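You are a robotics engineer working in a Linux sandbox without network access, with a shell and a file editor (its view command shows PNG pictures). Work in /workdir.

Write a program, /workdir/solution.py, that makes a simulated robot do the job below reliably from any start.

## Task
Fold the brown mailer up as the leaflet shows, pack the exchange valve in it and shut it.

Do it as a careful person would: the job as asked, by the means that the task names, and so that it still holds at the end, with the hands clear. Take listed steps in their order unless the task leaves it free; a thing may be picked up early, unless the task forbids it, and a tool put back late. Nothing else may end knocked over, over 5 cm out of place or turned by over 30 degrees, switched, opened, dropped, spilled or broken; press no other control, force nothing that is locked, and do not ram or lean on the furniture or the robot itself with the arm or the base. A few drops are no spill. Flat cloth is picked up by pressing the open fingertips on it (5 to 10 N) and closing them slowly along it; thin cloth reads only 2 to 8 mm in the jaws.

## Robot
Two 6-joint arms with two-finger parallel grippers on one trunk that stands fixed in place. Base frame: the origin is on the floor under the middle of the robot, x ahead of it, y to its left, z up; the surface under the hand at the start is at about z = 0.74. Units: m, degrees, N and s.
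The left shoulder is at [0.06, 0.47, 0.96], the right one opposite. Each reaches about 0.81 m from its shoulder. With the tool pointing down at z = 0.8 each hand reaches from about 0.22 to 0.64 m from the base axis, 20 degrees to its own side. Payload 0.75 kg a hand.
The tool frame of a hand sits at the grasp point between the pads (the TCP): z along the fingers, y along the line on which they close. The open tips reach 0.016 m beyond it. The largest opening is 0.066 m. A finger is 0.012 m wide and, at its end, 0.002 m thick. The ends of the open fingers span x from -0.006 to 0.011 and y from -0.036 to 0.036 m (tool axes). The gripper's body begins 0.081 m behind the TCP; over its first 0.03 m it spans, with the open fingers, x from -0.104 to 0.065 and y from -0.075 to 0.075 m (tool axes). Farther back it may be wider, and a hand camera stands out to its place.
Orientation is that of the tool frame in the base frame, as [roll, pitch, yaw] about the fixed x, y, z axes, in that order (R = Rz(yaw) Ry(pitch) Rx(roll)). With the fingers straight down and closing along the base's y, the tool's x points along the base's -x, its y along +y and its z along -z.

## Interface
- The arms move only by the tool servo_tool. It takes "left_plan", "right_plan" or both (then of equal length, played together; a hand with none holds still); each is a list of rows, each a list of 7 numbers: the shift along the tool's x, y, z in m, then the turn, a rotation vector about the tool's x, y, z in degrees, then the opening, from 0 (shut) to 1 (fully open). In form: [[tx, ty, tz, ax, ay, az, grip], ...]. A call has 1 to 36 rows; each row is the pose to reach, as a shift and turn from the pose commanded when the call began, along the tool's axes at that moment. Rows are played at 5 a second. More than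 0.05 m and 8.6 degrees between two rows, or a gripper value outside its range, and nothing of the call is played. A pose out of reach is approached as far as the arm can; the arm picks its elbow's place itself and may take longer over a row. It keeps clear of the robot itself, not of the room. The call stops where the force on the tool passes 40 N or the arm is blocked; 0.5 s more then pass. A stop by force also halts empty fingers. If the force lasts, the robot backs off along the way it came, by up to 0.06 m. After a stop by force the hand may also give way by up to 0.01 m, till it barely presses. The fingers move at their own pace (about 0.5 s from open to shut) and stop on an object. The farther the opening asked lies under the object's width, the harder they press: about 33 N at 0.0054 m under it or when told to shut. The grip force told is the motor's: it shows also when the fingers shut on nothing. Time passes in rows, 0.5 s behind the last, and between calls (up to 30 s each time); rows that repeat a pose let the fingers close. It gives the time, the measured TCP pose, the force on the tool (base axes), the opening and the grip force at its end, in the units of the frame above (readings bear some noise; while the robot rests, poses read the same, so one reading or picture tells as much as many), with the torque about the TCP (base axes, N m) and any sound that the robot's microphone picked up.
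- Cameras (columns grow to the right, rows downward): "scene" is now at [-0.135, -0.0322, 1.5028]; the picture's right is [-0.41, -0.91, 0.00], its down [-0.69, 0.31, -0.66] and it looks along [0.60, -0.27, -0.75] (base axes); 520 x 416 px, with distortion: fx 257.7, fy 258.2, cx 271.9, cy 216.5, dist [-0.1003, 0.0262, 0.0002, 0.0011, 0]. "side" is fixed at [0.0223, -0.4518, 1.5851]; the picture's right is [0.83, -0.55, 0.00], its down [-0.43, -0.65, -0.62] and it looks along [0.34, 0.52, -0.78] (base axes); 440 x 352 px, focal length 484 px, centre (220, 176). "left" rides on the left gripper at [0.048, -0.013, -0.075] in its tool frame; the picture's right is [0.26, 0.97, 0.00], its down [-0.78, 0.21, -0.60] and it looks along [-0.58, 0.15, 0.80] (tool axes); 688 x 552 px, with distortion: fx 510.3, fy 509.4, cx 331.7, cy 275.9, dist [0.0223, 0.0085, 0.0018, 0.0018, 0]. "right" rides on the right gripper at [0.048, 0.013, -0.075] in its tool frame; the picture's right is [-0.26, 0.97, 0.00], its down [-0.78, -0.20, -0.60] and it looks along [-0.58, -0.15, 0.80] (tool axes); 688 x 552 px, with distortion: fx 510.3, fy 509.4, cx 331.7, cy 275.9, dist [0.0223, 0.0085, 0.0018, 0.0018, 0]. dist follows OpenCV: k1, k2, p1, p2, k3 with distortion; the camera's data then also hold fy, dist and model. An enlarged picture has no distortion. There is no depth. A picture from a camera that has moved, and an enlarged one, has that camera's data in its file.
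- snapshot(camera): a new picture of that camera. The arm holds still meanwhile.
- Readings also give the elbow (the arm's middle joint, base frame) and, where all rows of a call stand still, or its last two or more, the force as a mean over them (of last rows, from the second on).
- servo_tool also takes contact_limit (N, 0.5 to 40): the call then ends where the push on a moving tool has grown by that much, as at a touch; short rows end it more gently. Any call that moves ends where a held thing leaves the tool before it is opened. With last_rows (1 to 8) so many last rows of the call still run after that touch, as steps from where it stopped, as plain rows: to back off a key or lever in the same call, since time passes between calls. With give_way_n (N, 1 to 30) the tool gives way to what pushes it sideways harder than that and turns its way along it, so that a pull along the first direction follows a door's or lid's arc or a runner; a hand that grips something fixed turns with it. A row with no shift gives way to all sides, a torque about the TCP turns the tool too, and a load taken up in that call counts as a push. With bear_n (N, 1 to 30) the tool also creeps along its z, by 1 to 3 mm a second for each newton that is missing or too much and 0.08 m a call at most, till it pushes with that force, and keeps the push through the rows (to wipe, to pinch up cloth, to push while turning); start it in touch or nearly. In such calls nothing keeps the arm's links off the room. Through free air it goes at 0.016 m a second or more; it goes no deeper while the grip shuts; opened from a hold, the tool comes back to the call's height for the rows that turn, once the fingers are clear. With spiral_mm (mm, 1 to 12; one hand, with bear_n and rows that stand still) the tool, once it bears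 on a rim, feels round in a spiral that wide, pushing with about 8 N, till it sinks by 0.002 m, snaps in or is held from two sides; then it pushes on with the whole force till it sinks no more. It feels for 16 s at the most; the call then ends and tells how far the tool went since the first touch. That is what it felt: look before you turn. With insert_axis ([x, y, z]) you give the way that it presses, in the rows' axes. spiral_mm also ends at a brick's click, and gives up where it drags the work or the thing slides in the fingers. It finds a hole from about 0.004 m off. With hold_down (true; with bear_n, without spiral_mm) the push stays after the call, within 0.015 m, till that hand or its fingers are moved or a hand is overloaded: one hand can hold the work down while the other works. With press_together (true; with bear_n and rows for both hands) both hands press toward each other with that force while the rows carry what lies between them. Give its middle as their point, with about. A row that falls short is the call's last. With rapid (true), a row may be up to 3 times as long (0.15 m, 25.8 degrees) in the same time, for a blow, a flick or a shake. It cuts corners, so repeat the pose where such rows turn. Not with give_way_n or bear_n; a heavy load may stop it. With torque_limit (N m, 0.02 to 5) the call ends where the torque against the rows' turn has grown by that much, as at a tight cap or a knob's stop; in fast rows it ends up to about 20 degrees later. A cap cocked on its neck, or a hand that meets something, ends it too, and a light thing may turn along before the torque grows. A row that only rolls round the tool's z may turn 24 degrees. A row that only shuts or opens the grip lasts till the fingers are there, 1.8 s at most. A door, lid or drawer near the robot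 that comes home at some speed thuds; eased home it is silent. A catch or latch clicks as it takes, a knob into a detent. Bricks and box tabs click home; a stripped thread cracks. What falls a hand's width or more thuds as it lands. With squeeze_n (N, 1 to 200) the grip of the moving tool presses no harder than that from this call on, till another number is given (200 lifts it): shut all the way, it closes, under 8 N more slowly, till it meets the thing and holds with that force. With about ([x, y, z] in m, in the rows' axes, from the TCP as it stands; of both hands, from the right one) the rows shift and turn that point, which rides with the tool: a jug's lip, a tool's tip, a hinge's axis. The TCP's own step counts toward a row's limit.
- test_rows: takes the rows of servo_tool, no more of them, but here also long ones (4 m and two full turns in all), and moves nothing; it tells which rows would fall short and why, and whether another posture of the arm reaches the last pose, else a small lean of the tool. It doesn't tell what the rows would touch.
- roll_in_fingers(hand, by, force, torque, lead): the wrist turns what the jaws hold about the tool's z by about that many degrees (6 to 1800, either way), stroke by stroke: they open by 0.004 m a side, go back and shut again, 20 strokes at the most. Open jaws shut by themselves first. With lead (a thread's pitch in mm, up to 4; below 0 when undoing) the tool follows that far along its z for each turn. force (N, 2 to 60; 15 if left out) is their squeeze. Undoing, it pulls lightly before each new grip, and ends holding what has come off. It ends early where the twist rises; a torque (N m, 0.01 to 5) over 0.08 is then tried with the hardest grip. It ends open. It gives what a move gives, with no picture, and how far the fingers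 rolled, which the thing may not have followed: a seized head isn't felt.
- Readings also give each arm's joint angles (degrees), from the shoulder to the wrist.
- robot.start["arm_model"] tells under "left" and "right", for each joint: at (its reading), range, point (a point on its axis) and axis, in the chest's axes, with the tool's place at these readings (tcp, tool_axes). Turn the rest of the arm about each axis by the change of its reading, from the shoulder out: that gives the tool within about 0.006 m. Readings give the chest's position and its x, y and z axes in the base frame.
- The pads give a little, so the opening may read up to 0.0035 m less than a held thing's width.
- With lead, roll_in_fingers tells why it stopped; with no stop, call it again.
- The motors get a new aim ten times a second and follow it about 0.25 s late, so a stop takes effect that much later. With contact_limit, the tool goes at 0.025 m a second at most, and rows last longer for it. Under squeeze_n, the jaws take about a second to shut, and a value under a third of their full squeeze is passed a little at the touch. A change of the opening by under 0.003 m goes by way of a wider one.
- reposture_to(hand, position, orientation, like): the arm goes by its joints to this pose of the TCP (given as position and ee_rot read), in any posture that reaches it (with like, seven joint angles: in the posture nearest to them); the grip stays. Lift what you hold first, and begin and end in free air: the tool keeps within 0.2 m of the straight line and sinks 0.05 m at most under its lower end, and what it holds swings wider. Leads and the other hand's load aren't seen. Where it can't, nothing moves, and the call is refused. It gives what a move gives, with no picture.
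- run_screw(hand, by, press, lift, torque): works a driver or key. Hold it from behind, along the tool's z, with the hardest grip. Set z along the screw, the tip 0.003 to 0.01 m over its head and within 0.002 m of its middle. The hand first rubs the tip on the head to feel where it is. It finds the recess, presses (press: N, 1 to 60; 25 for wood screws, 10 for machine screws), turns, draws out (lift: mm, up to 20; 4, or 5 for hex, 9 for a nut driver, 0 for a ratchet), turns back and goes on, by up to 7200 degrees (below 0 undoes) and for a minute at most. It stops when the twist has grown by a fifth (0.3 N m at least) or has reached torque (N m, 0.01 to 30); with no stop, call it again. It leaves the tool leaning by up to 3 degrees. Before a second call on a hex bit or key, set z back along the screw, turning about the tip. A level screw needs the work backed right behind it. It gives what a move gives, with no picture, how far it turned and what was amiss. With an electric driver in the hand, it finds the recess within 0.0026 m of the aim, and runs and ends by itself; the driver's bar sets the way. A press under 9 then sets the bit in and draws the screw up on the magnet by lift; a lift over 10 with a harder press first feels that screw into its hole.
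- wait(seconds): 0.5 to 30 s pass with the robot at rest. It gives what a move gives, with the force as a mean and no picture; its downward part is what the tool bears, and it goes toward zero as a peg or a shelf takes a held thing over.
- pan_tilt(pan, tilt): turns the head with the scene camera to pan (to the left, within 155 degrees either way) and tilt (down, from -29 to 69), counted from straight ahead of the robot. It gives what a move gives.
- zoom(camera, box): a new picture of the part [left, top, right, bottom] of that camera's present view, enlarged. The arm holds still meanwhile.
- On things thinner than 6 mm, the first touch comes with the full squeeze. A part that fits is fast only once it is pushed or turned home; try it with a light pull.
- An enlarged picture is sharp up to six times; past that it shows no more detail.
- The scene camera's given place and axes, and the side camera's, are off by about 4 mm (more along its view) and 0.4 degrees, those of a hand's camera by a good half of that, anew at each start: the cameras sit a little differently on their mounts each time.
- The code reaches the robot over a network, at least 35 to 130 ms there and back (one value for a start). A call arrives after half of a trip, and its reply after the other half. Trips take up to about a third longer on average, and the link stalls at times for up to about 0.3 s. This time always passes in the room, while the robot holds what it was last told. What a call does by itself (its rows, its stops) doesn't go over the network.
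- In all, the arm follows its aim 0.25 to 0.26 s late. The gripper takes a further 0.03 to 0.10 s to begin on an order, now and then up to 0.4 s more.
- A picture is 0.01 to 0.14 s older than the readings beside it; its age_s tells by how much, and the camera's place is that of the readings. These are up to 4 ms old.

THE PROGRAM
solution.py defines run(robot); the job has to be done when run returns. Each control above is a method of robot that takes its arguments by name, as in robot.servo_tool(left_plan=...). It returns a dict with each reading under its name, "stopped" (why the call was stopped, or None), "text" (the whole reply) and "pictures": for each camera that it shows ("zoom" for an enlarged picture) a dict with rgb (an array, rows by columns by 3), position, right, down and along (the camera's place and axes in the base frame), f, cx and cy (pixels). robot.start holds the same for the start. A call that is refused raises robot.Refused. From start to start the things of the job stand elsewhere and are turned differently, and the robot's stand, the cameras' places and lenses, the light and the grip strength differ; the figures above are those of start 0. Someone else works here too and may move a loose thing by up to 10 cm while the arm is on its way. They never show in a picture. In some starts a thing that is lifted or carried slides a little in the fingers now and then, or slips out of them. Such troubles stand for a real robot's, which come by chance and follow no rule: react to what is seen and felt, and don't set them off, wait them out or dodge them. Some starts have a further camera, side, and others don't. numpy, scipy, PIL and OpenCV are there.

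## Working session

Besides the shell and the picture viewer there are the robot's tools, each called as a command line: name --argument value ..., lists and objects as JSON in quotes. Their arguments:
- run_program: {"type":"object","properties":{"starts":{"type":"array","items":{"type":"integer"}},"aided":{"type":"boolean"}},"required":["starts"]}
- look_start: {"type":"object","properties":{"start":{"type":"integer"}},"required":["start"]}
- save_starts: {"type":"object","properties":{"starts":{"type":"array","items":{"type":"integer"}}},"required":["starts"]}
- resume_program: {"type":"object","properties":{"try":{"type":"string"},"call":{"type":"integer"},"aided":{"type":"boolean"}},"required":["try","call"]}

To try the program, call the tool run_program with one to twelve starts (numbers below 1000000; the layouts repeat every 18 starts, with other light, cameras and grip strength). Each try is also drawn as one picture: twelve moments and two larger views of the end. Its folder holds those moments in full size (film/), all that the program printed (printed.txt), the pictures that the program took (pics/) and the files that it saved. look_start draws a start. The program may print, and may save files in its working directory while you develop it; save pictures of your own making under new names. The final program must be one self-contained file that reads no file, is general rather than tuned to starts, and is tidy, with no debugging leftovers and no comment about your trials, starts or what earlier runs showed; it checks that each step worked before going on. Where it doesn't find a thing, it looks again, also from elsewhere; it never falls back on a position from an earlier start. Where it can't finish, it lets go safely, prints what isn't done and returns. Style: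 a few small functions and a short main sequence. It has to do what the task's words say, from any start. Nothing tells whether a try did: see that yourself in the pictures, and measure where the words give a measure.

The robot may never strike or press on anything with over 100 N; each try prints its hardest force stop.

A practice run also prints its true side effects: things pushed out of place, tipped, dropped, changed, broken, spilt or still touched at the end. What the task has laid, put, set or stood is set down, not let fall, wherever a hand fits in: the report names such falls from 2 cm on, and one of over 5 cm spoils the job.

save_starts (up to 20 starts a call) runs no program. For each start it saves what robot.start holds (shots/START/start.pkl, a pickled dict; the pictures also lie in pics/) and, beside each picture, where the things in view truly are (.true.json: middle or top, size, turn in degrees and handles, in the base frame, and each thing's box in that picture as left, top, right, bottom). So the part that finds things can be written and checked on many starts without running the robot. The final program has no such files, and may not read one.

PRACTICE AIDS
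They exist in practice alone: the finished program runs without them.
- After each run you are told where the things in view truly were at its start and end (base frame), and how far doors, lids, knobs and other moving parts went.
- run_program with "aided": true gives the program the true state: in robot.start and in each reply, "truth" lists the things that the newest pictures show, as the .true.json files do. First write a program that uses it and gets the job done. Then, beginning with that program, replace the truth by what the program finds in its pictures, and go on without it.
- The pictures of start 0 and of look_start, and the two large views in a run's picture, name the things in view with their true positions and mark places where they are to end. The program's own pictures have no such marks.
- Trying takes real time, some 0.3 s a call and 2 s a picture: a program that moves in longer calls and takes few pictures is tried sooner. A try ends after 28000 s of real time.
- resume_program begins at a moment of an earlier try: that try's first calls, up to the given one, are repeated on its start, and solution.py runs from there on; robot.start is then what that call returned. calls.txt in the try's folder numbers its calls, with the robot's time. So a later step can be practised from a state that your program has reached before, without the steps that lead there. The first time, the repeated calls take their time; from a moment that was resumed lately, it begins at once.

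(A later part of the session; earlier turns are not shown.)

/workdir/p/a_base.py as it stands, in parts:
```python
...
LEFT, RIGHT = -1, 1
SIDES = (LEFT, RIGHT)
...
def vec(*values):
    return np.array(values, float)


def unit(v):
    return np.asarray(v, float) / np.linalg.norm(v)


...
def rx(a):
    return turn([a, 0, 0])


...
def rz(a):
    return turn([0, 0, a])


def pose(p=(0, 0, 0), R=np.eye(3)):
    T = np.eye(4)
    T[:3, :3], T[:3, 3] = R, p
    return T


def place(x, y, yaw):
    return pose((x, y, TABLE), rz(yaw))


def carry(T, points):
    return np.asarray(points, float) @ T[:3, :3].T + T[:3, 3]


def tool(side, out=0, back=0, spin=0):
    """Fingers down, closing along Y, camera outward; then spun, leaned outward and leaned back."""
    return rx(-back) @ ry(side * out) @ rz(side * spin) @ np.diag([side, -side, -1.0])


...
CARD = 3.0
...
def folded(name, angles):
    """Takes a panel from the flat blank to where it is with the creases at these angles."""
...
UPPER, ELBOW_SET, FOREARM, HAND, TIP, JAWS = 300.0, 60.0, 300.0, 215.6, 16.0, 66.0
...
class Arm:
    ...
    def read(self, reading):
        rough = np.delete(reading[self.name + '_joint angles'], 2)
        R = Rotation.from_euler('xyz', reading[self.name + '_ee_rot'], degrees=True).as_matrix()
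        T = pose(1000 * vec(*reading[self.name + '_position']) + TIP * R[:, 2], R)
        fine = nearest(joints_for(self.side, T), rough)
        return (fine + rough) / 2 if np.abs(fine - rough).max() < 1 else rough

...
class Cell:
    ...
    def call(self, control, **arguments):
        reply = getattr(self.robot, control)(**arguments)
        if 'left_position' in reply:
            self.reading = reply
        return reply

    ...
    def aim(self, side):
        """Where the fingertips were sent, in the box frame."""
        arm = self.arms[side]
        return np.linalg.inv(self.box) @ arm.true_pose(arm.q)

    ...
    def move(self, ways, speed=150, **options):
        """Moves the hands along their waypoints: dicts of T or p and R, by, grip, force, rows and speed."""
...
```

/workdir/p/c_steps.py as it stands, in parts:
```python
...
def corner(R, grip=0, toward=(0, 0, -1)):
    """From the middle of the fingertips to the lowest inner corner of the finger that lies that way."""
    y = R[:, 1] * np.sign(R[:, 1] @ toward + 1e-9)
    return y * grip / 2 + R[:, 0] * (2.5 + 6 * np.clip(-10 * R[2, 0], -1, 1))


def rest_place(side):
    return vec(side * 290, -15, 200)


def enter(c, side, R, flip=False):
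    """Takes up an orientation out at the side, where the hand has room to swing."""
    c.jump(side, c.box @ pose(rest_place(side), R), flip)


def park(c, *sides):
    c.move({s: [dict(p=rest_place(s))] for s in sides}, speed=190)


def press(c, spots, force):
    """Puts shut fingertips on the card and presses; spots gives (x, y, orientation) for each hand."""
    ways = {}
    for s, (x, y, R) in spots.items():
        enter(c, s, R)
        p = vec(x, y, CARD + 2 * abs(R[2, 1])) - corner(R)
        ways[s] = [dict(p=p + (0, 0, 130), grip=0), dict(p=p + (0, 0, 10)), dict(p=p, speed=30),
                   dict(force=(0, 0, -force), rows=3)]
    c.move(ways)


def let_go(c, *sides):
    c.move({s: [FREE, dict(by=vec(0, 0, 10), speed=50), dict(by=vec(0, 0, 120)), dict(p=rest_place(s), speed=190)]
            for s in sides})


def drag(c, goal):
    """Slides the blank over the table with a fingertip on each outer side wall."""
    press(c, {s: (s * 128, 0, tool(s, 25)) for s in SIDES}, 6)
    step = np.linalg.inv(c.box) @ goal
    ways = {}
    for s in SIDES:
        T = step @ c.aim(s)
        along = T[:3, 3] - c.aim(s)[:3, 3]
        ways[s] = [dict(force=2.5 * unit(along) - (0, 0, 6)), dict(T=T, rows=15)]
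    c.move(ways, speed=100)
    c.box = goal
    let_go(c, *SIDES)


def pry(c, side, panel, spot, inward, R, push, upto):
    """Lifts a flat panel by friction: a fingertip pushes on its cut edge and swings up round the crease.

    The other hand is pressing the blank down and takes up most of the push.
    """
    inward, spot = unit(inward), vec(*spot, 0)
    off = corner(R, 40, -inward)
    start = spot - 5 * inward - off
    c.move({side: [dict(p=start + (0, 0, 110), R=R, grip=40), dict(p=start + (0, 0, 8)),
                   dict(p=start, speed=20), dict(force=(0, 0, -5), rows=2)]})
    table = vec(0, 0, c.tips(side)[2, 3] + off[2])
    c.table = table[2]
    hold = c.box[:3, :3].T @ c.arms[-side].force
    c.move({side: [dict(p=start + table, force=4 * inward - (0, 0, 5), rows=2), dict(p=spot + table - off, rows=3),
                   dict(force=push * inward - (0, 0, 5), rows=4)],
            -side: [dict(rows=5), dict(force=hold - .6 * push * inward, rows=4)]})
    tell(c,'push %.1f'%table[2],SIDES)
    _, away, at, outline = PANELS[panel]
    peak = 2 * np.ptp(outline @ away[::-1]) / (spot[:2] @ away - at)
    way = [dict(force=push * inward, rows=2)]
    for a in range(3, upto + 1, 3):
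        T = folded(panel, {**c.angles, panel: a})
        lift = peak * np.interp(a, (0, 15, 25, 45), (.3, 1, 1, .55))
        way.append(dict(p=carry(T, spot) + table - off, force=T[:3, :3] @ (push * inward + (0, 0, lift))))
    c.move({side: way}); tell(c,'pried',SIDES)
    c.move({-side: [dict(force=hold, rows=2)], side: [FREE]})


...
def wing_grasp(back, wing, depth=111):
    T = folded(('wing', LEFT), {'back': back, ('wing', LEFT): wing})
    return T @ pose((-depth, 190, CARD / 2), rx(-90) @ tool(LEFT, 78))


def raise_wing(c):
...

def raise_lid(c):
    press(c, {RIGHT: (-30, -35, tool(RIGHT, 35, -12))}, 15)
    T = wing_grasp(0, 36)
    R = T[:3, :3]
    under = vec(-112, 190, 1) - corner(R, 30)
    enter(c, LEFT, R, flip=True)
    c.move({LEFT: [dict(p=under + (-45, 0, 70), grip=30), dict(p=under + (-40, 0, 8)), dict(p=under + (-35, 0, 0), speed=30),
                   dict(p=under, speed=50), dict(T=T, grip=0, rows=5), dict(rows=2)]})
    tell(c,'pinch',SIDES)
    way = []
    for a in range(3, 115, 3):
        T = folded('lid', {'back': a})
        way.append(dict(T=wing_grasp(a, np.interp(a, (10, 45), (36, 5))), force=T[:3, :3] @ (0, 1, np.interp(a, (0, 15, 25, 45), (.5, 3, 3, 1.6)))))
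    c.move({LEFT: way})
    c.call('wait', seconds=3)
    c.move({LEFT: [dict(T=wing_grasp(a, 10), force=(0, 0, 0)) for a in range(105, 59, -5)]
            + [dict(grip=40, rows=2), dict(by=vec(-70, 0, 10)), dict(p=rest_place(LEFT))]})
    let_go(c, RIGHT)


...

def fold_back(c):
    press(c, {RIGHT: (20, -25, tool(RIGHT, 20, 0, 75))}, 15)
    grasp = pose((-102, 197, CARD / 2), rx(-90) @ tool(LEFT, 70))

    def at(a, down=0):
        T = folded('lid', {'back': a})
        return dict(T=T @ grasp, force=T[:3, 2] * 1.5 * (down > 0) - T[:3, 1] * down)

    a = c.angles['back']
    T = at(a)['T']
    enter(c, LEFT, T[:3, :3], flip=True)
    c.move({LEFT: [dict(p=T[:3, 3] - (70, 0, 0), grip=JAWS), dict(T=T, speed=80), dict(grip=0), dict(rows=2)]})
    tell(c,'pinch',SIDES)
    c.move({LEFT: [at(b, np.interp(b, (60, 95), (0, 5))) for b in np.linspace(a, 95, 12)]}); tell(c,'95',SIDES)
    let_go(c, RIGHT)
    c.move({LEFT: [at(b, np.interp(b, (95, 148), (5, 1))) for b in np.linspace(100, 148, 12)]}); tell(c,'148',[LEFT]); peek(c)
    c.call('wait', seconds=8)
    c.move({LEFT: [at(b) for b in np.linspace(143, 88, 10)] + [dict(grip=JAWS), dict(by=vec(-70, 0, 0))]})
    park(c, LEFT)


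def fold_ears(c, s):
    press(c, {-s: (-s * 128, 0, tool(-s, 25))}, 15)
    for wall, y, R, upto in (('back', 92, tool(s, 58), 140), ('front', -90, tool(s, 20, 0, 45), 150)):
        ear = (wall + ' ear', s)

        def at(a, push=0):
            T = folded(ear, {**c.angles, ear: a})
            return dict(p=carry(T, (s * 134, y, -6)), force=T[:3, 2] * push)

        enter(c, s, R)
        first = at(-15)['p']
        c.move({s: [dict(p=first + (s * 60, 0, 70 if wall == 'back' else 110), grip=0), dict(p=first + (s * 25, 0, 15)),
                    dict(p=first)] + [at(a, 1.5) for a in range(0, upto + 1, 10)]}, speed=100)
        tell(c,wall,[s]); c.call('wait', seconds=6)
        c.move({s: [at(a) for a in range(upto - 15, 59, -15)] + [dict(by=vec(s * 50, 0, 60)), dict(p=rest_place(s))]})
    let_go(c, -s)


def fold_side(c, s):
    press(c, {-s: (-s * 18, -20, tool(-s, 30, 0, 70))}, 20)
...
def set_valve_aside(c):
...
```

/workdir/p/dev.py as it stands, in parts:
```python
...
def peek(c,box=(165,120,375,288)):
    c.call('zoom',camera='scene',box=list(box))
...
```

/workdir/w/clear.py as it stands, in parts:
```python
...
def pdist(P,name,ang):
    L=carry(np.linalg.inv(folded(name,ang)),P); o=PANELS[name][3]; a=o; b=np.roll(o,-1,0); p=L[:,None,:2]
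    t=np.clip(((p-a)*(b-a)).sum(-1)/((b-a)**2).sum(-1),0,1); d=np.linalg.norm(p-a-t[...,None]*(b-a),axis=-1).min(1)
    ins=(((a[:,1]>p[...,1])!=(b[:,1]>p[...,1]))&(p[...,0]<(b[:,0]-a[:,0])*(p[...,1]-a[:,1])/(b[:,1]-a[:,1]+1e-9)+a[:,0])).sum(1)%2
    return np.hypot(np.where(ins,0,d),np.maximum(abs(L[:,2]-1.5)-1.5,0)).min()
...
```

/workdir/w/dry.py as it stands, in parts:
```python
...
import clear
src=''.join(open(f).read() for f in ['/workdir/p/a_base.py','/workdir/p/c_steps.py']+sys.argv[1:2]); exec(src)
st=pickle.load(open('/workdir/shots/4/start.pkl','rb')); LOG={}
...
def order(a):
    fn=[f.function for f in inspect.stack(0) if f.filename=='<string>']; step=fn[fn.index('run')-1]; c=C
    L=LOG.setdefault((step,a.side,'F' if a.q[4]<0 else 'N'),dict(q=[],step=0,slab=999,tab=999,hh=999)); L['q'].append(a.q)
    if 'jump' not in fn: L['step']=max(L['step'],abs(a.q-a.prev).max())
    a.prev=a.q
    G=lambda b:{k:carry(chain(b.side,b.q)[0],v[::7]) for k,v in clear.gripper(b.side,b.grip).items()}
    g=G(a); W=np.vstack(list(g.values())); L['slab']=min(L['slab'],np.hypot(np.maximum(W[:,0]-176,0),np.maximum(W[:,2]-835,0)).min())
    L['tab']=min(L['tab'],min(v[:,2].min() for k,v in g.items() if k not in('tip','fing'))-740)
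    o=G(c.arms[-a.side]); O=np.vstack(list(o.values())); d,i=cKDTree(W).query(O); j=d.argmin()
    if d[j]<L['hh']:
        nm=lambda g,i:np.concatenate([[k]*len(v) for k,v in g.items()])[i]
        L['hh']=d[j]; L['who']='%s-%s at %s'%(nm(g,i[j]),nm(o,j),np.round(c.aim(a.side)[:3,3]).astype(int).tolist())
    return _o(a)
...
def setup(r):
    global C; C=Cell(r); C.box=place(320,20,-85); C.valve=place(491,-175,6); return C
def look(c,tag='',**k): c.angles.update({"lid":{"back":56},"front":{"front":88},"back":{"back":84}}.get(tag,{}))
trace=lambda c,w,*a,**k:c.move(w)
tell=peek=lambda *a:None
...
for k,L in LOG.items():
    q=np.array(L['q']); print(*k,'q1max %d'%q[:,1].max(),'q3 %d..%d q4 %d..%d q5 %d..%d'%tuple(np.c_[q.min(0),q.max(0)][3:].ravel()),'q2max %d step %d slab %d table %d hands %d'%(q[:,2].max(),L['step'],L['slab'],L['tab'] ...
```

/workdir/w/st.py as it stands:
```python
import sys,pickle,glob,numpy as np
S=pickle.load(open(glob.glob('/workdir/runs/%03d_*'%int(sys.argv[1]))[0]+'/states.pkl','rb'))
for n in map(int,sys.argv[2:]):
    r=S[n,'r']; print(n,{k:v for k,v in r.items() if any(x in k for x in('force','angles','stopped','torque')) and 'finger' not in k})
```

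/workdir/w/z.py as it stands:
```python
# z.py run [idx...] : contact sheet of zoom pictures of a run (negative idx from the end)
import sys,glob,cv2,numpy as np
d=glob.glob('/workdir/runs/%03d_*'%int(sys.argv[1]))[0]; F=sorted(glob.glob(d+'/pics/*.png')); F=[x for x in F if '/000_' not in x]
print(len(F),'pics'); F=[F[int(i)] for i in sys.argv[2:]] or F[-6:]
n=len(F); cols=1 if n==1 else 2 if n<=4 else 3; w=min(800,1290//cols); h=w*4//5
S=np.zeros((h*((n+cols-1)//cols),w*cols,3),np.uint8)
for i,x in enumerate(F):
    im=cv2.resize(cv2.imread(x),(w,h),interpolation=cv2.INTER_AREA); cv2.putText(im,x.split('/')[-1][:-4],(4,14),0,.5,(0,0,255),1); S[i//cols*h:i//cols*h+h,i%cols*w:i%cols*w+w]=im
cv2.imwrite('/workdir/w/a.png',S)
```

```bash
cd /workdir && python - <<'E'
s=open('p/c_steps.py').read()
a=s.index('def raise_lid'); b=s.index('def fold_ears')
s=s[:a]+'''def fold_back(c):
    press(c, {RIGHT: (-30, -12, tool(RIGHT, 25, -3, 15))}, 15)
    T = wing_grasp(0, 36)
    R = T[:3, :3]
    under = vec(-112, 190, 1) - corner(R, 30)
    enter(c, LEFT, R, flip=True)
    c.move({LEFT: [dict(p=under + (-45, 0, 70), grip=30), dict(p=under + (-40, 0, 8)), dict(p=under + (-35, 0, 0), speed=30),
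                   dict(p=under, speed=50), dict(T=T, grip=0, rows=5), dict(rows=2)]})
    tell(c,'pinch',SIDES)

    def at(a, lift, down):
        return dict(T=wing_grasp(a, np.interp(a, (10, 45), (36, 3))), force=rx(a) @ (0, -down, lift))

    c.move({LEFT: [at(a, np.interp(a, (0, 15, 25, 45), (.5, 3, 3, 1.6)), -1) for a in range(3, 82, 3)]}); tell(c,'80',SIDES)
    slide(c, place(420, 0, -90), {LEFT: (0, -1.5, 0), RIGHT: (0, 0, -6)}); tell(c,'slid',SIDES)
    c.move({LEFT: [at(81, 1.5, 4)]})
    let_go(c, RIGHT)
    c.move({LEFT: [at(a, 1.5, np.interp(a, (95, 152), (5, 2))) for a in range(84, 153, 4)]}); tell(c,'over',[LEFT])
    c.call('wait', seconds=8)
    c.move({LEFT: [at(a, 0, 3) for a in range(148, 87, -6)] + [at(85, 0, 0), dict(grip=40, rows=3), dict(by=vec(-70, 0, 0))]}); tell(c,'off',[LEFT])
    park(c, LEFT)


def pry_front(c):
    press(c, {RIGHT: (-25, -20, tool(RIGHT, 38, -2))}, 18)
    R = tool(LEFT, 0, -27)
    enter(c, LEFT, R)
    pry(c, LEFT, 'front', (-30, -117), (0, 1, 0), R, 16, 36)
    c.move({LEFT: [dict(by=vec(0, -8, 0)), dict(by=vec(-30, 0, 100)), dict(p=rest_place(LEFT))]})
    let_go(c, RIGHT)


def fold_front(c):
    press(c, {RIGHT: (80, 18, tool(RIGHT, 45, 0))}, 15)
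    R = tool(LEFT, 10, -27)
    enter(c, LEFT, R)

    def at(a, lift=0, push=0):
        T = folded('front', {'front': a})
        b, grip = np.radians(max(a, 57)), np.interp(a, (60, 100), (40, 25))
        p = carry(T, (40, -117, 0)) + np.interp(a, (10, 80), (9, 13)) * vec(0, np.cos(b), -np.sin(b))
        return dict(p=p - corner(R, grip, (0, -1, 0)), grip=grip, force=T[:3, :3] @ (0, push, lift))

    low = vec(40, -122, c.table + 1) - corner(R, 40, (0, -1, 0))
    c.move({LEFT: [dict(p=(-100, -130, 130), grip=40), dict(p=low + (0, 0, 40)), dict(p=low + (0, 0, 10)), dict(p=low, speed=30), dict(rows=2)]}); tell(c,'low',SIDES)
    trace(c,{LEFT: [dict(p=low + (0, 12, 0), force=(0, 4, 0), rows=4)]
             + [at(a, np.interp(a, (10, 25, 45), (2, 6, 3.5)), np.interp(a, (30, 60), (4, 0))) for a in range(20, 156, 5)]},7)
    c.call('wait', seconds=8); tell(c)
    c.move({LEFT: [at(a) for a in range(145, 69, -10)] + [dict(by=vec(0, -10, 45)), dict(p=(-150, -110, 150)), dict(p=rest_place(LEFT))]})
    let_go(c, RIGHT)


'''+s[b:]
a=s.index('def drag'); b=s.index('def pry(')
s=s[:a]+'''def slide(c, goal, forces):
    """Both hands move on as they are, and take the blank along."""
    step = np.linalg.inv(c.box) @ goal
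    ways = {}
    for s in SIDES:
        T = step @ c.aim(s)
        rub = -.4 * forces[s][2] * unit(T[:3, 3] - c.aim(s)[:3, 3])
        ways[s] = [dict(force=forces[s] + rub, rows=3), dict(T=T, rows=20), dict(force=forces[s], rows=2)]
    c.move(ways, speed=190)
    c.box = goal


def drag(c, goal):
    """Slides the blank over the table with a fingertip on each outer side wall."""
    press(c, {s: (s * 128, 0, tool(s, 25)) for s in SIDES}, 6)
    slide(c, goal, {s: (0, 0, -6) for s in SIDES})
    let_go(c, *SIDES)


'''+s[b:]
s=s.replace("dict(by=vec(0, 0, 120)), dict(p=rest_place(s), speed=190)]","dict(by=vec(s * 40, 0, 110)), dict(p=rest_place(s), speed=190)]").replace("dict(p=p + (0, 0, 130), grip=0)","dict(p=p + (s * 40, 0, 120), grip=0)")
open('p/c_steps.py','w').write(s)
s=open('w/dry.py').read()
s=s.replace("    L['tab']=","""    Pb=carry(np.linalg.inv(c.box),W)
    for n in ('lid','flap',('wing',1),('wing',-1)):
        if c.angles.get('back',0)>50:
            d=clear.pdist(Pb,n,{'back':88})
            if d<L.get('lid',99): L['lid']=d; L['lw']=np.round(c.aim(a.side)[:3,3]).astype(int).tolist()
    L['tab']=""").replace("L['who'] if L['hh']<30 else '')","L['who'] if L['hh']<30 else '','LID %d %s'%(L['lid'],L['lw']) if L.get('lid',99)<12 else '')")
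open('w/dry.py','w').write(s)
E
cat > p/e4.py <<'E'
def run(robot):
    c=setup(robot)
    set_valve_aside(c); look(c,'aside')
    drag(c,place(320,0,-90)); look(c,'dragged')
    raise_wing(c); look(c,'wing',Lw=8)
    fold_back(c); look(c,'back',back=70)
    pry_front(c); look(c,'pried',front=5)
    fold_front(c); look(c,'front',front=70)
    for s in SIDES: fold_ears(c,s); look(c,'ears')
    for s in SIDES: fold_side(c,s); look(c,'side')
E
python w/dry.py p/e4.py
```

```text
set_valve_aside 1 N q1max 54 q3 0..27 q4 60..84 q5 -86..28 q2max 121 step 7 slab 158 table 99 hands 219  
drag -1 N q1max 29 q3 27..56 q4 19..58 q5 -92..-68 q2max 135 step 7 slab 52 table 68 hands 103  
drag 1 N q1max 32 q3 27..49 q4 23..60 q5 -89..-71 q2max 128 step 6 slab 69 table 68 hands 103  
raise_wing 1 N q1max 55 q3 31..46 q4 28..44 q5 -107..-76 q2max 141 step 11 slab 149 table 46 hands 57  
raise_wing -1 F q1max 48 q3 -140..-133 q4 -58..-44 q5 -8..6 q2max 132 step 7 slab 156 table 42 hands 57  
fold_back 1 N q1max 52 q3 16..27 q4 27..59 q5 -103..-58 q2max 130 step 8 slab 49 table 66 hands 84  
fold_back -1 F q1max 60 q3 -124..-48 q4 -82..-56 q5 -57..160 q2max 130 step 9 slab 49 table -12 hands 86  
pry_front 1 N q1max 49 q3 42..52 q4 29..61 q5 -104..-74 q2max 115 step 6 slab 145 table 48 hands 9 rail-fing at [-32, -20, 8] LID 7 [-32, -20, 8]
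pry_front -1 N q1max 42 q3 -37..-22 q4 43..57 q5 -40..6 q2max 120 step 6 slab 20 table 55 hands 9 fing-rail at [-27, -101, 9] 
fold_front 1 N q1max 45 q3 51..74 q4 38..64 q5 -117..-102 q2max 115 step 4 slab 187 table 38 hands 279  LID 2 [74, 18, 19]
fold_front -1 N q1max 53 q3 -35..-7 q4 33..49 q5 -57..3 q2max 126 step 9 slab 21 table 53 hands 23 rail-mount at [48, -15, 39] 
fold_ears 1 N q1max 49 q3 21..89 q4 30..70 q5 -136..-75 q2max 118 step 4 slab 97 table 38 hands 98  LID 0 [70, 32, 38]
fold_ears -1 N q1max 49 q3 21..89 q4 30..70 q5 -136..-75 q2max 118 step 4 slab 94 table 38 hands 101  LID 0 [-70, 32, 38]
fold_side 1 N q1max 44 q3 31..39 q4 32..62 q5 -163..-137 q2max 111 step 5 slab 102 table 44 hands 174  
fold_side -1 F q1max 46 q3 -168..-93 q4 -76..-36 q5 -61..40 q2max 121 step 14 slab 96 table 7 hands 18 rail-rail at [-92, -38, 22] 
fold_side -1 N q1max 44 q3 31..39 q4 32..62 q5 -163..-137 q2max 111 step 5 slab 101 table 44 hands 175  
fold_side 1 F q1max 46 q3 -168..-93 q4 -76..-36 q5 -61..40 q2max 121 step 14 slab 96 table 7 hands 22 rail-rail at [92, -38, 22] 
```

```bash
cd /workdir && python - <<'E'
s=open('p/c_steps.py').read()
s=s.replace("np.interp(a, (10, 45), (36, 3))","np.interp(a, (10, 45, 90, 145), (36, 3, 0, -18))")
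s=s.replace("(-25, -20, tool(RIGHT, 38, -2))","(-30, -24, tool(RIGHT, 46, -3))").replace("'front', (-30, -117)","'front', (-42, -117)")
s=s.replace("(80, 18, tool(RIGHT, 45, 0))","(105, 18, tool(RIGHT, 42, 0))").replace("(40, -117, 0)","(55, -117, 0)").replace("vec(40, -122","vec(55, -122")
s=s.replace("""            return dict(p=carry(T, (s * 134, y, -6)), force=T[:3, 2] * push)""","""            swing = np.interp(a, (30, 140), (0, -35 * s * (wall == 'back')))
            return dict(p=carry(T, (s * 134, y, -6)), R=rz(swing) @ R, force=T[:3, 2] * push)""")
open('p/c_steps.py','w').write(s)
E
python w/dry.py p/e4.py | grep -E 'TROUB|back|front|ears'; ./mk p/e4.py
```

```text
fold_back 1 N q1max 52 q3 16..27 q4 27..59 q5 -103..-58 q2max 130 step 8 slab 49 table 66 hands 84  
fold_back -1 F q1max 60 q3 -124..-69 q4 -84..-56 q5 -42..160 q2max 130 step 9 slab 85 table 3 hands 86  
pry_front 1 N q1max 49 q3 53..77 q4 28..63 q5 -115..-93 q2max 117 step 6 slab 141 table 35 hands 13 mount-rail at [-36, -24, 9] LID 11 [-36, -24, 9]
pry_front -1 N q1max 40 q3 -38..-22 q4 43..55 q5 -40..7 q2max 120 step 6 slab 20 table 55 hands 13 rail-mount at [-40, -89, 43] 
fold_front 1 N q1max 42 q3 47..69 q4 37..64 q5 -115..-100 q2max 115 step 4 slab 187 table 42 hands 294  
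fold_front -1 N q1max 56 q3 -35..-7 q4 33..52 q5 -57..2 q2max 126 step 9 slab 21 table 53 hands 24 rail-mount at [63, -15, 39] 
fold_ears 1 N q1max 49 q3 21..156 q4 30..70 q5 -166..-75 q2max 126 step 11 slab 97 table 38 hands 98  LID 9 [96, -20, 34]
fold_ears -1 N q1max 49 q3 21..156 q4 30..70 q5 -166..-75 q2max 126 step 11 slab 94 table 38 hands 101  LID 7 [-120, 0, 17]
```

run_program --starts '[4]' --aided true

```text
start 4: the program crashed; ended at 144 s after 50 calls; force stops 0; side effects: none; picture: runs/031_start4/film.png
truly, at the start (base frame, m): brown mailer middle [0.32, 0.021, 0.741], turned -83.0 degrees; exchange valve middle [0.491, -0.175, 0.763], turned 6.0 degrees; brown mailer inside top [0.324, 0.021, 0.743], turned -83.0 degrees; brown mailer right wall top middle [0.339, -0.138, 0.741], turned to 0.0 degrees (shut 90.0, open 0.0); brown mailer right inner wall middle [0.342, -0.17, 0.741], turned to 0.0 degrees (shut 90.0, open 0.0); brown mailer right outer wall middle [0.335, -0.106, 0.741], turned to -0.0 degrees (shut 90.0, open 0.0); brown mailer right front ear middle [0.248, -0.109, 0.741], turned to -0.0 degrees (shut 90.0, open 0.0); brown mailer left outer wall middle [0.306, 0.148, 0.741], turned to -0.0 degrees (shut 90.0, open 0.0); brown mailer left back ear middle [0.393, 0.151, 0.741], turned to 0.0 degrees (shut 90.0, open 0.0); brown mailer left wall top middle [0.302, 0.18, 0.741], turned to 0.0 degrees (shut 90.0, open 0.0); brown mailer right back ear middle [0.42, -0.09, 0.741], turned to 0.0 degrees (shut 90.0, open 0.0); brown mailer left inner wall middle [0.299, 0.211, 0.741], turned to 0.0 degrees (shut 90.0, open 0.0); brown mailer left front ear middle [0.221, 0.131, 0.741], turned to -0.0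 degrees (shut 90.0, open 0.0); brown mailer back wall middle [0.408, 0.031, 0.741], turned to -0.0 degrees (shut 90.0, open 0.0); brown mailer front wall middle [0.233, 0.011, 0.741], turned to 0.0 degrees (shut 90.0, open 0.0); brown mailer left lid wing middle [0.483, 0.148, 0.741], turned to 0.0 degrees (shut 90.0, open 0.0)
truly, at the end (base frame, m): brown mailer middle [0.417, 0.004, 0.741], turned -96.0 degrees; exchange valve middle [0.578, -0.278, 0.763], turned -91.0 degrees; brown mailer inside top [0.421, 0.004, 0.743], turned -96.0 degrees; brown mailer left lid wing middle [0.506, 0.103, 0.857], turned to 1.9 degrees (shut 90.0, open 0.0); brown mailer left inner wall middle [0.438, 0.195, 0.743], turned to -0.0 degrees (shut 90.0, open 0.0); brown mailer right inner wall middle [0.395, -0.186, 0.742], turned to -0.1 degrees (shut 90.0, open 0.0); brown mailer right lid wing middle [0.482, -0.112, 0.857], turned to 0.1 degrees (shut 90.0, open 0.0); brown mailer left wall top middle [0.434, 0.163, 0.742], turned to 0.9 degrees (shut 90.0, open 0.0); brown mailer right wall top middle [0.399, -0.155, 0.742], turned to 0.1 degrees (shut 90.0, open 0.0); brown mailer left back ear middle [0.494, 0.117, 0.769], turned to -0.7 degrees (shut 90.0, open 0.0); brown mailer left outer wall middle [0.431, 0.131, 0.742], turned to 0.6 degrees (shut 90.0, open 0.0); brown mailer right back ear middle [0.467, -0.123, 0.769], turned to -1.5 degrees (shut 90.0, open 0.0); brown mailer right outer wall middle [0.402, -0.122, 0.742], turned to 0.5 degrees (shut 90.0, open 0.0); brown mailer left front ear middle [0.344, 0.134, 0.742], turned to 1.2 degrees (shut 90.0, open 0.0); brown mailer right front ear middle [0.317, -0.106, 0.742], turned to 0.0 degrees (shut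 90.0, open 0.0); brown mailer tuck flap middle [0.508, -0.006, 0.937], turned to 0.1 degrees (shut 90.0, open 0.0)
truly, parts that move: brown mailer right wall top turns from 90 (shut) to 0 (open) degrees: 0 at the start, 0 to 0.2 on the way, 0.1 at the end; brown mailer right inner wall turns from 90 (shut) to 0 (open) degrees: 0 at the start, -0.1 to 0 on the way, -0.1 at the end; brown mailer right outer wall turns from 90 (shut) to 0 (open) degrees: -0 at the start, -0 to 0.5 on the way, 0.5 at the end; brown mailer right front ear turns from 90 (shut) to 0 (open) degrees: -0 at the start, -0 to -0 on the way, 0 at the end; brown mailer left outer wall turns from 90 (shut) to 0 (open) degrees: -0 at the start, -0 to 0.8 on the way, 0.6 at the end; brown mailer left back ear turns from 90 (shut) to 0 (open) degrees: 0 at the start, -14.9 to 0.1 on the way, -0.7 at the end; brown mailer left wall top turns from 90 (shut) to 0 (open) degrees: 0 at the start, 0 to 1.1 on the way, 0.9 at the end; brown mailer right back ear turns from 90 (shut) to 0 (open) degrees: 0 at the start, -1.5 to 0 on the way, -1.5 at the end
4 start box [320.0, 21.0, -83.5] 
6 grip box [320.0, 21.0, -83.5]  |r err[1, 0, 0] F[1, 0, 4] w34.8
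7 set box [320.0, 21.0, -83.5]  |r err[2, -2, 0] F[0, -1, 5] w34.8
10 aside box [320.0, 21.0, -83.5] 
16 dragged box [321.0, 3.0, -89.8] 
21 push 1.4 box [321.0, 3.0, -89.8]  |l err[-1, 0, 0] F[-13, -3, 8] w40.8 |r err[0, 0, 0] F[14, -7, 21] w0.0
22 pried box [321.0, 4.0, -89.8] Lw=36 |l err[-1, 1, -1] F[-8, 2, 1] w40.4 |r err[0, 0, -1] F[14, -7, 20] w0.0
27 wing box [323.0, 5.0, -89.8] Lw=13
31 pinch box [323.0, 5.0, -89.6] Lw=35 |l err[0, -2, -2] F[-1, -4, 2] w1.8 |r err[0, 0, -1] F[4, 0, 18] w0.0
32 80 box [324.0, 6.0, -89.3] back=77 lid=5 |l err[1, 1, 0] F[2, 5, -4] w1.8 |r err[0, 0, -1] F[4, -2, 17] w0.0
33 slid box [404.0, 8.0, -93.4] back=72 lid=9 Lw=4 |l err[0, -2, -2] F[-1, -5, 2] w1.8 |r err[-5, -8, -1] F[5, -6, 10] w0.0
36 over box [412.0, -1.0, -94.0] back=139 lid=15 Lbe=-4 Lw=-13 |l err[0, 3, 7] F[-2, -1, 9] w1.9
38 off box [412.0, 4.0, -97.0] back=83 Lw=2 |l err[1, 2, 1] F[0, 4, -2] w39.9
40 back box [412.0, 4.0, -97.0] back~83 Lw=2
45 push 3.3 box [415.0, 4.0, -96.5] back=81 Lw=2 |l err[2, 3, 0] F[0, -11, 2] w41.3 |r err[-13, -26, 0] F[0, 0, 21] w0.0
46 pried box [417.0, 4.0, -96.5] back=80 Lw=2 |l err[-21, 10, -22] F[1, -1, -17] w39.9 |r err[-14, -26, 0] F[-1, 1, 22] w0.0
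50 pried box [417.0, 4.0, -96.5] back~80 Lw=2
failed front
```

```bash
cd /workdir && ls runs/031_start4/film; python w/st.py 31 42 44 45 46; cat > p/e5.py <<'E'
def run(robot):
    c=setup(robot); peek(c); tell(c,'',SIDES)
    c.call('snapshot',camera='side')
E
./mk p/e5.py 31 45
```

```text
00_0s.png
01_12s.png
02_28s.png
03_33s.png
04_50s.png
05_64s.png
06_82s.png
07_93s.png
08_110s.png
09_117s.png
10_132s.png
11_144s.png
42 {'stopped': None, 'left_force': [3.2, 0.0, -1.7], 'left_torque': [0.01, 0.01, 0.06], 'left_joint angles': [-7.7, 22.3, 0.0, 117.6, -96.4, -81.1, 46.3], 'right_force': [-1.8, -1.4, 20.5], 'right_torque': [0.13, 0.03, -0.01], 'right_joint angles': [49.2, 48.4, 0.0, 87.7, 85.9, 21.1, -110.2]}
44 {'stopped': None, 'left_force': [-6.6, 8.6, 22.8], 'left_torque': [0.26, 0.49, -0.12], 'left_joint angles': [65.4, 36.7, 0.0, 100.7, -36.5, 40.0, 4.9], 'right_force': [-0.6, -1.9, 18.9], 'right_torque': [0.09, -0.01, -0.01], 'right_joint angles': [49.3, 48.4, 0.0, 87.6, 85.9, 21.0, -110.2]}
45 {'stopped': None, 'left_force': [-10.4, 1.6, 2.4], 'left_torque': [-0.08, 0.19, -0.03], 'left_joint angles': [64.4, 37.3, 0.0, 99.5, -36.2, 39.4, 3.4], 'right_force': [0.5, 0.2, 20.9], 'right_torque': [0.04, -0.04, -0.08], 'right_joint angles': [51.8, 48.5, 0.0, 87.6, 85.3, 22.2, -109.7]}
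46 {'stopped': None, 'left_force': [-0.9, -1.1, -16.8], 'left_torque': [0.41, 0.01, -0.07], 'left_joint angles': [61.2, 35.8, 0.0, 98.8, -32.4, 42.9, -3.4], 'right_force': [1.3, 0.8, 21.8], 'right_torque': [-0.18, 0.37, -0.02], 'right_joint angles': [51.8, 48.4, 0.0, 87.6, 85.3, 22.3, -109.4]}
```

resume_program --try "031_start4" --call 45 --aided true

```text
start 4: the program ran to its end; ended at 133 s after 2 calls; force stops 0; side effects: mailer is still touched; mailer front is still touched; picture: runs/032_start4/film.png
truly, at the start (base frame, m): brown mailer middle [0.32, 0.021, 0.741], turned -83.0 degrees; exchange valve middle [0.491, -0.175, 0.763], turned 6.0 degrees; brown mailer inside top [0.324, 0.021, 0.743], turned -83.0 degrees; brown mailer right wall top middle [0.339, -0.138, 0.741], turned to 0.0 degrees (shut 90.0, open 0.0); brown mailer right inner wall middle [0.342, -0.17, 0.741], turned to 0.0 degrees (shut 90.0, open 0.0); brown mailer right outer wall middle [0.335, -0.106, 0.741], turned to -0.0 degrees (shut 90.0, open 0.0); brown mailer right front ear middle [0.248, -0.109, 0.741], turned to -0.0 degrees (shut 90.0, open 0.0); brown mailer left outer wall middle [0.306, 0.148, 0.741], turned to -0.0 degrees (shut 90.0, open 0.0); brown mailer left back ear middle [0.393, 0.151, 0.741], turned to 0.0 degrees (shut 90.0, open 0.0); brown mailer left wall top middle [0.302, 0.18, 0.741], turned to 0.0 degrees (shut 90.0, open 0.0); brown mailer right back ear middle [0.42, -0.09, 0.741], turned to 0.0 degrees (shut 90.0, open 0.0); brown mailer left inner wall middle [0.299, 0.211, 0.741], turned to 0.0 degrees (shut 90.0, open 0.0); brown mailer left front ear middle [0.221, 0.131, 0.741], turned to -0.0 degrees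 (shut 90.0, open 0.0); brown mailer back wall middle [0.408, 0.031, 0.741], turned to -0.0 degrees (shut 90.0, open 0.0); brown mailer front wall middle [0.233, 0.011, 0.741], turned to 0.0 degrees (shut 90.0, open 0.0); brown mailer left lid wing middle [0.483, 0.148, 0.741], turned to 0.0 degrees (shut 90.0, open 0.0)
truly, at the end (base frame, m): brown mailer middle [0.415, 0.004, 0.741], turned -97.0 degrees; exchange valve middle [0.578, -0.278, 0.763], turned -91.0 degrees; brown mailer inside top [0.419, 0.004, 0.743], turned -97.0 degrees; brown mailer front wall middle [0.328, 0.014, 0.741], turned to 0.0 degrees (shut 90.0, open 0.0); brown mailer left front ear middle [0.343, 0.134, 0.742], turned to 1.2 degrees (shut 90.0, open 0.0); brown mailer left outer wall middle [0.43, 0.131, 0.742], turned to 0.6 degrees (shut 90.0, open 0.0); brown mailer back wall middle [0.478, -0.003, 0.77], turned to 80.9 degrees (shut 90.0, open 0.0); brown mailer left wall top middle [0.433, 0.163, 0.742], turned to 1.0 degrees (shut 90.0, open 0.0); brown mailer left back ear middle [0.492, 0.117, 0.769], turned to -0.7 degrees (shut 90.0, open 0.0); brown mailer right front ear middle [0.315, -0.106, 0.742], turned to 0.0 degrees (shut 90.0, open 0.0); brown mailer left inner wall middle [0.437, 0.195, 0.743], turned to -0.0 degrees (shut 90.0, open 0.0); brown mailer lid middle [0.492, -0.005, 0.856], turned to -0.2 degrees (shut 90.0, open 0.0); brown mailer right outer wall middle [0.4, -0.122, 0.742], turned to 0.4 degrees (shut 90.0, open 0.0); brown mailer left lid wing middle [0.504, 0.103, 0.857], turned to 1.9 degrees (shut 90.0, open 0.0); brown mailer right back ear middle [0.465, -0.123, 0.769], turned to -1.5 degrees (shut 90.0, open 0.0); brown mailer right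 wall top middle [0.397, -0.154, 0.742], turned to 0.1 degrees (shut 90.0, open 0.0)
truly, parts that move: brown mailer right wall top turns from 90 (shut) to 0 (open) degrees: 0 at the start, 0 to 0.2 on the way, 0.1 at the end; brown mailer right inner wall turns from 90 (shut) to 0 (open) degrees: 0 at the start, -0.1 to 0 on the way, -0.1 at the end; brown mailer right outer wall turns from 90 (shut) to 0 (open) degrees: -0 at the start, -0 to 0.4 on the way, 0.4 at the end; brown mailer right front ear turns from 90 (shut) to 0 (open) degrees: -0 at the start, -0 to -0 on the way, 0 at the end; brown mailer left outer wall turns from 90 (shut) to 0 (open) degrees: -0 at the start, -0 to 0.8 on the way, 0.6 at the end; brown mailer left back ear turns from 90 (shut) to 0 (open) degrees: 0 at the start, -14.9 to 0.1 on the way, -0.7 at the end; brown mailer left wall top turns from 90 (shut) to 0 (open) degrees: 0 at the start, 0 to 1.1 on the way, 1 at the end; brown mailer right back ear turns from 90 (shut) to 0 (open) degrees: 0 at the start, -1.5 to 0 on the way, -1.5 at the end
46  box [415.0, 4.0, -96.8] back=81 Lw=2 |l err[2, 3, 0] F[-2, -11, 2] w41.2 |r err[-14, -27, 0] F[0, 1, 19] w0.0
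```

```bash
cd /workdir && python w/z.py 32 -2 -1
```

```text
2 pics
```

View /workdir/w/a.png

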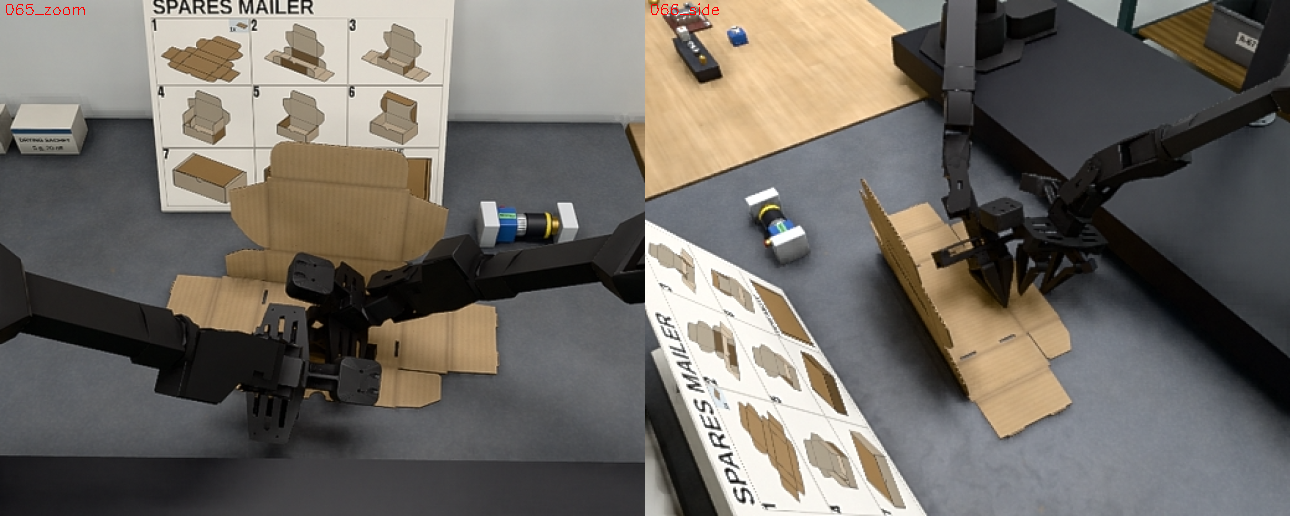

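```bash
cd /workdir && python - <<'E'
s=open('p/c_steps.py').read()
a=s.index('def pry_front'); b=s.index('def fold_ears')
s=s[:a]+'''def tipped(angle):
    """The blank tipped up about its back crease."""
    R = rx(-angle)
    return pose((0, 59, 0) - R @ (0, 59, 0), R)


def raise_front(c):
    hold = wing_grasp(c.angles['back'], 0)
    enter(c, LEFT, hold[:3, :3], flip=True)
    c.move({LEFT: [dict(p=hold[:3, 3] - (70, 0, 0), grip=45), dict(T=hold, speed=80), dict(grip=0, rows=6), dict(rows=2)]
            + [dict(T=tipped(a) @ hold) for a in range(3, 31, 3)]}); tell(c,'tipped',[LEFT])

    def at(tip, a, down=0):
        T = tipped(tip) @ folded('front', {'front': a}) @ pose((40, -84, CARD / 2), rx(90) @ tool(RIGHT))
        return dict(T=T, force=(0, 0, -down))

    T = at(27, 0)['T']
    enter(c, RIGHT, T[:3, :3])
    before = T[:3, 3] - 55 * T[:3, 2]
    c.move({RIGHT: [dict(p=before + (120, 0, 70), grip=JAWS), dict(p=before + (0, 0, 15)), dict(T=T, speed=80), dict(grip=0, rows=6), dict(rows=2)]})
    tell(c,'both',SIDES); peek(c)
    c.move({LEFT: [dict(grip=45, rows=3), dict(by=vec(-70, 0, 0)), dict(p=rest_place(LEFT))]})
    trace(c,{RIGHT: [at(np.interp(a, (0, 55), (27, 0)), a, min(3, a / 5)) for a in range(3, 109, 3)]},9)
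    c.call('wait', seconds=2)
    c.move({RIGHT: [at(0, a, 1) for a in range(100, 59, -5)] + [dict(grip=25, force=(0, 0, 0), rows=3), dict(by=vec(0, -22, 40)),
                    dict(by=vec(60, 0, 80)), dict(p=rest_place(RIGHT))]})


def fold_front(c):
    press(c, {RIGHT: (105, 18, tool(RIGHT, 38, 0))}, 12)
    R = tool(LEFT, 10, -20)
    enter(c, LEFT, R)

    def at(a, push=0):
        T = folded('front', {'front': a})
        return dict(p=carry(T, (50, -104, 0)) - corner(R, 25, (0, -1, 0)), force=T[:3, 2] * push)

    first = at(30)['p']
    c.move({LEFT: [dict(p=(-120, -130, 150), grip=25), dict(p=first + (0, 0, 60))]})


'''+s[b:]
open('p/c_steps.py','w').write(s)
E
```

```text
(no output)
```

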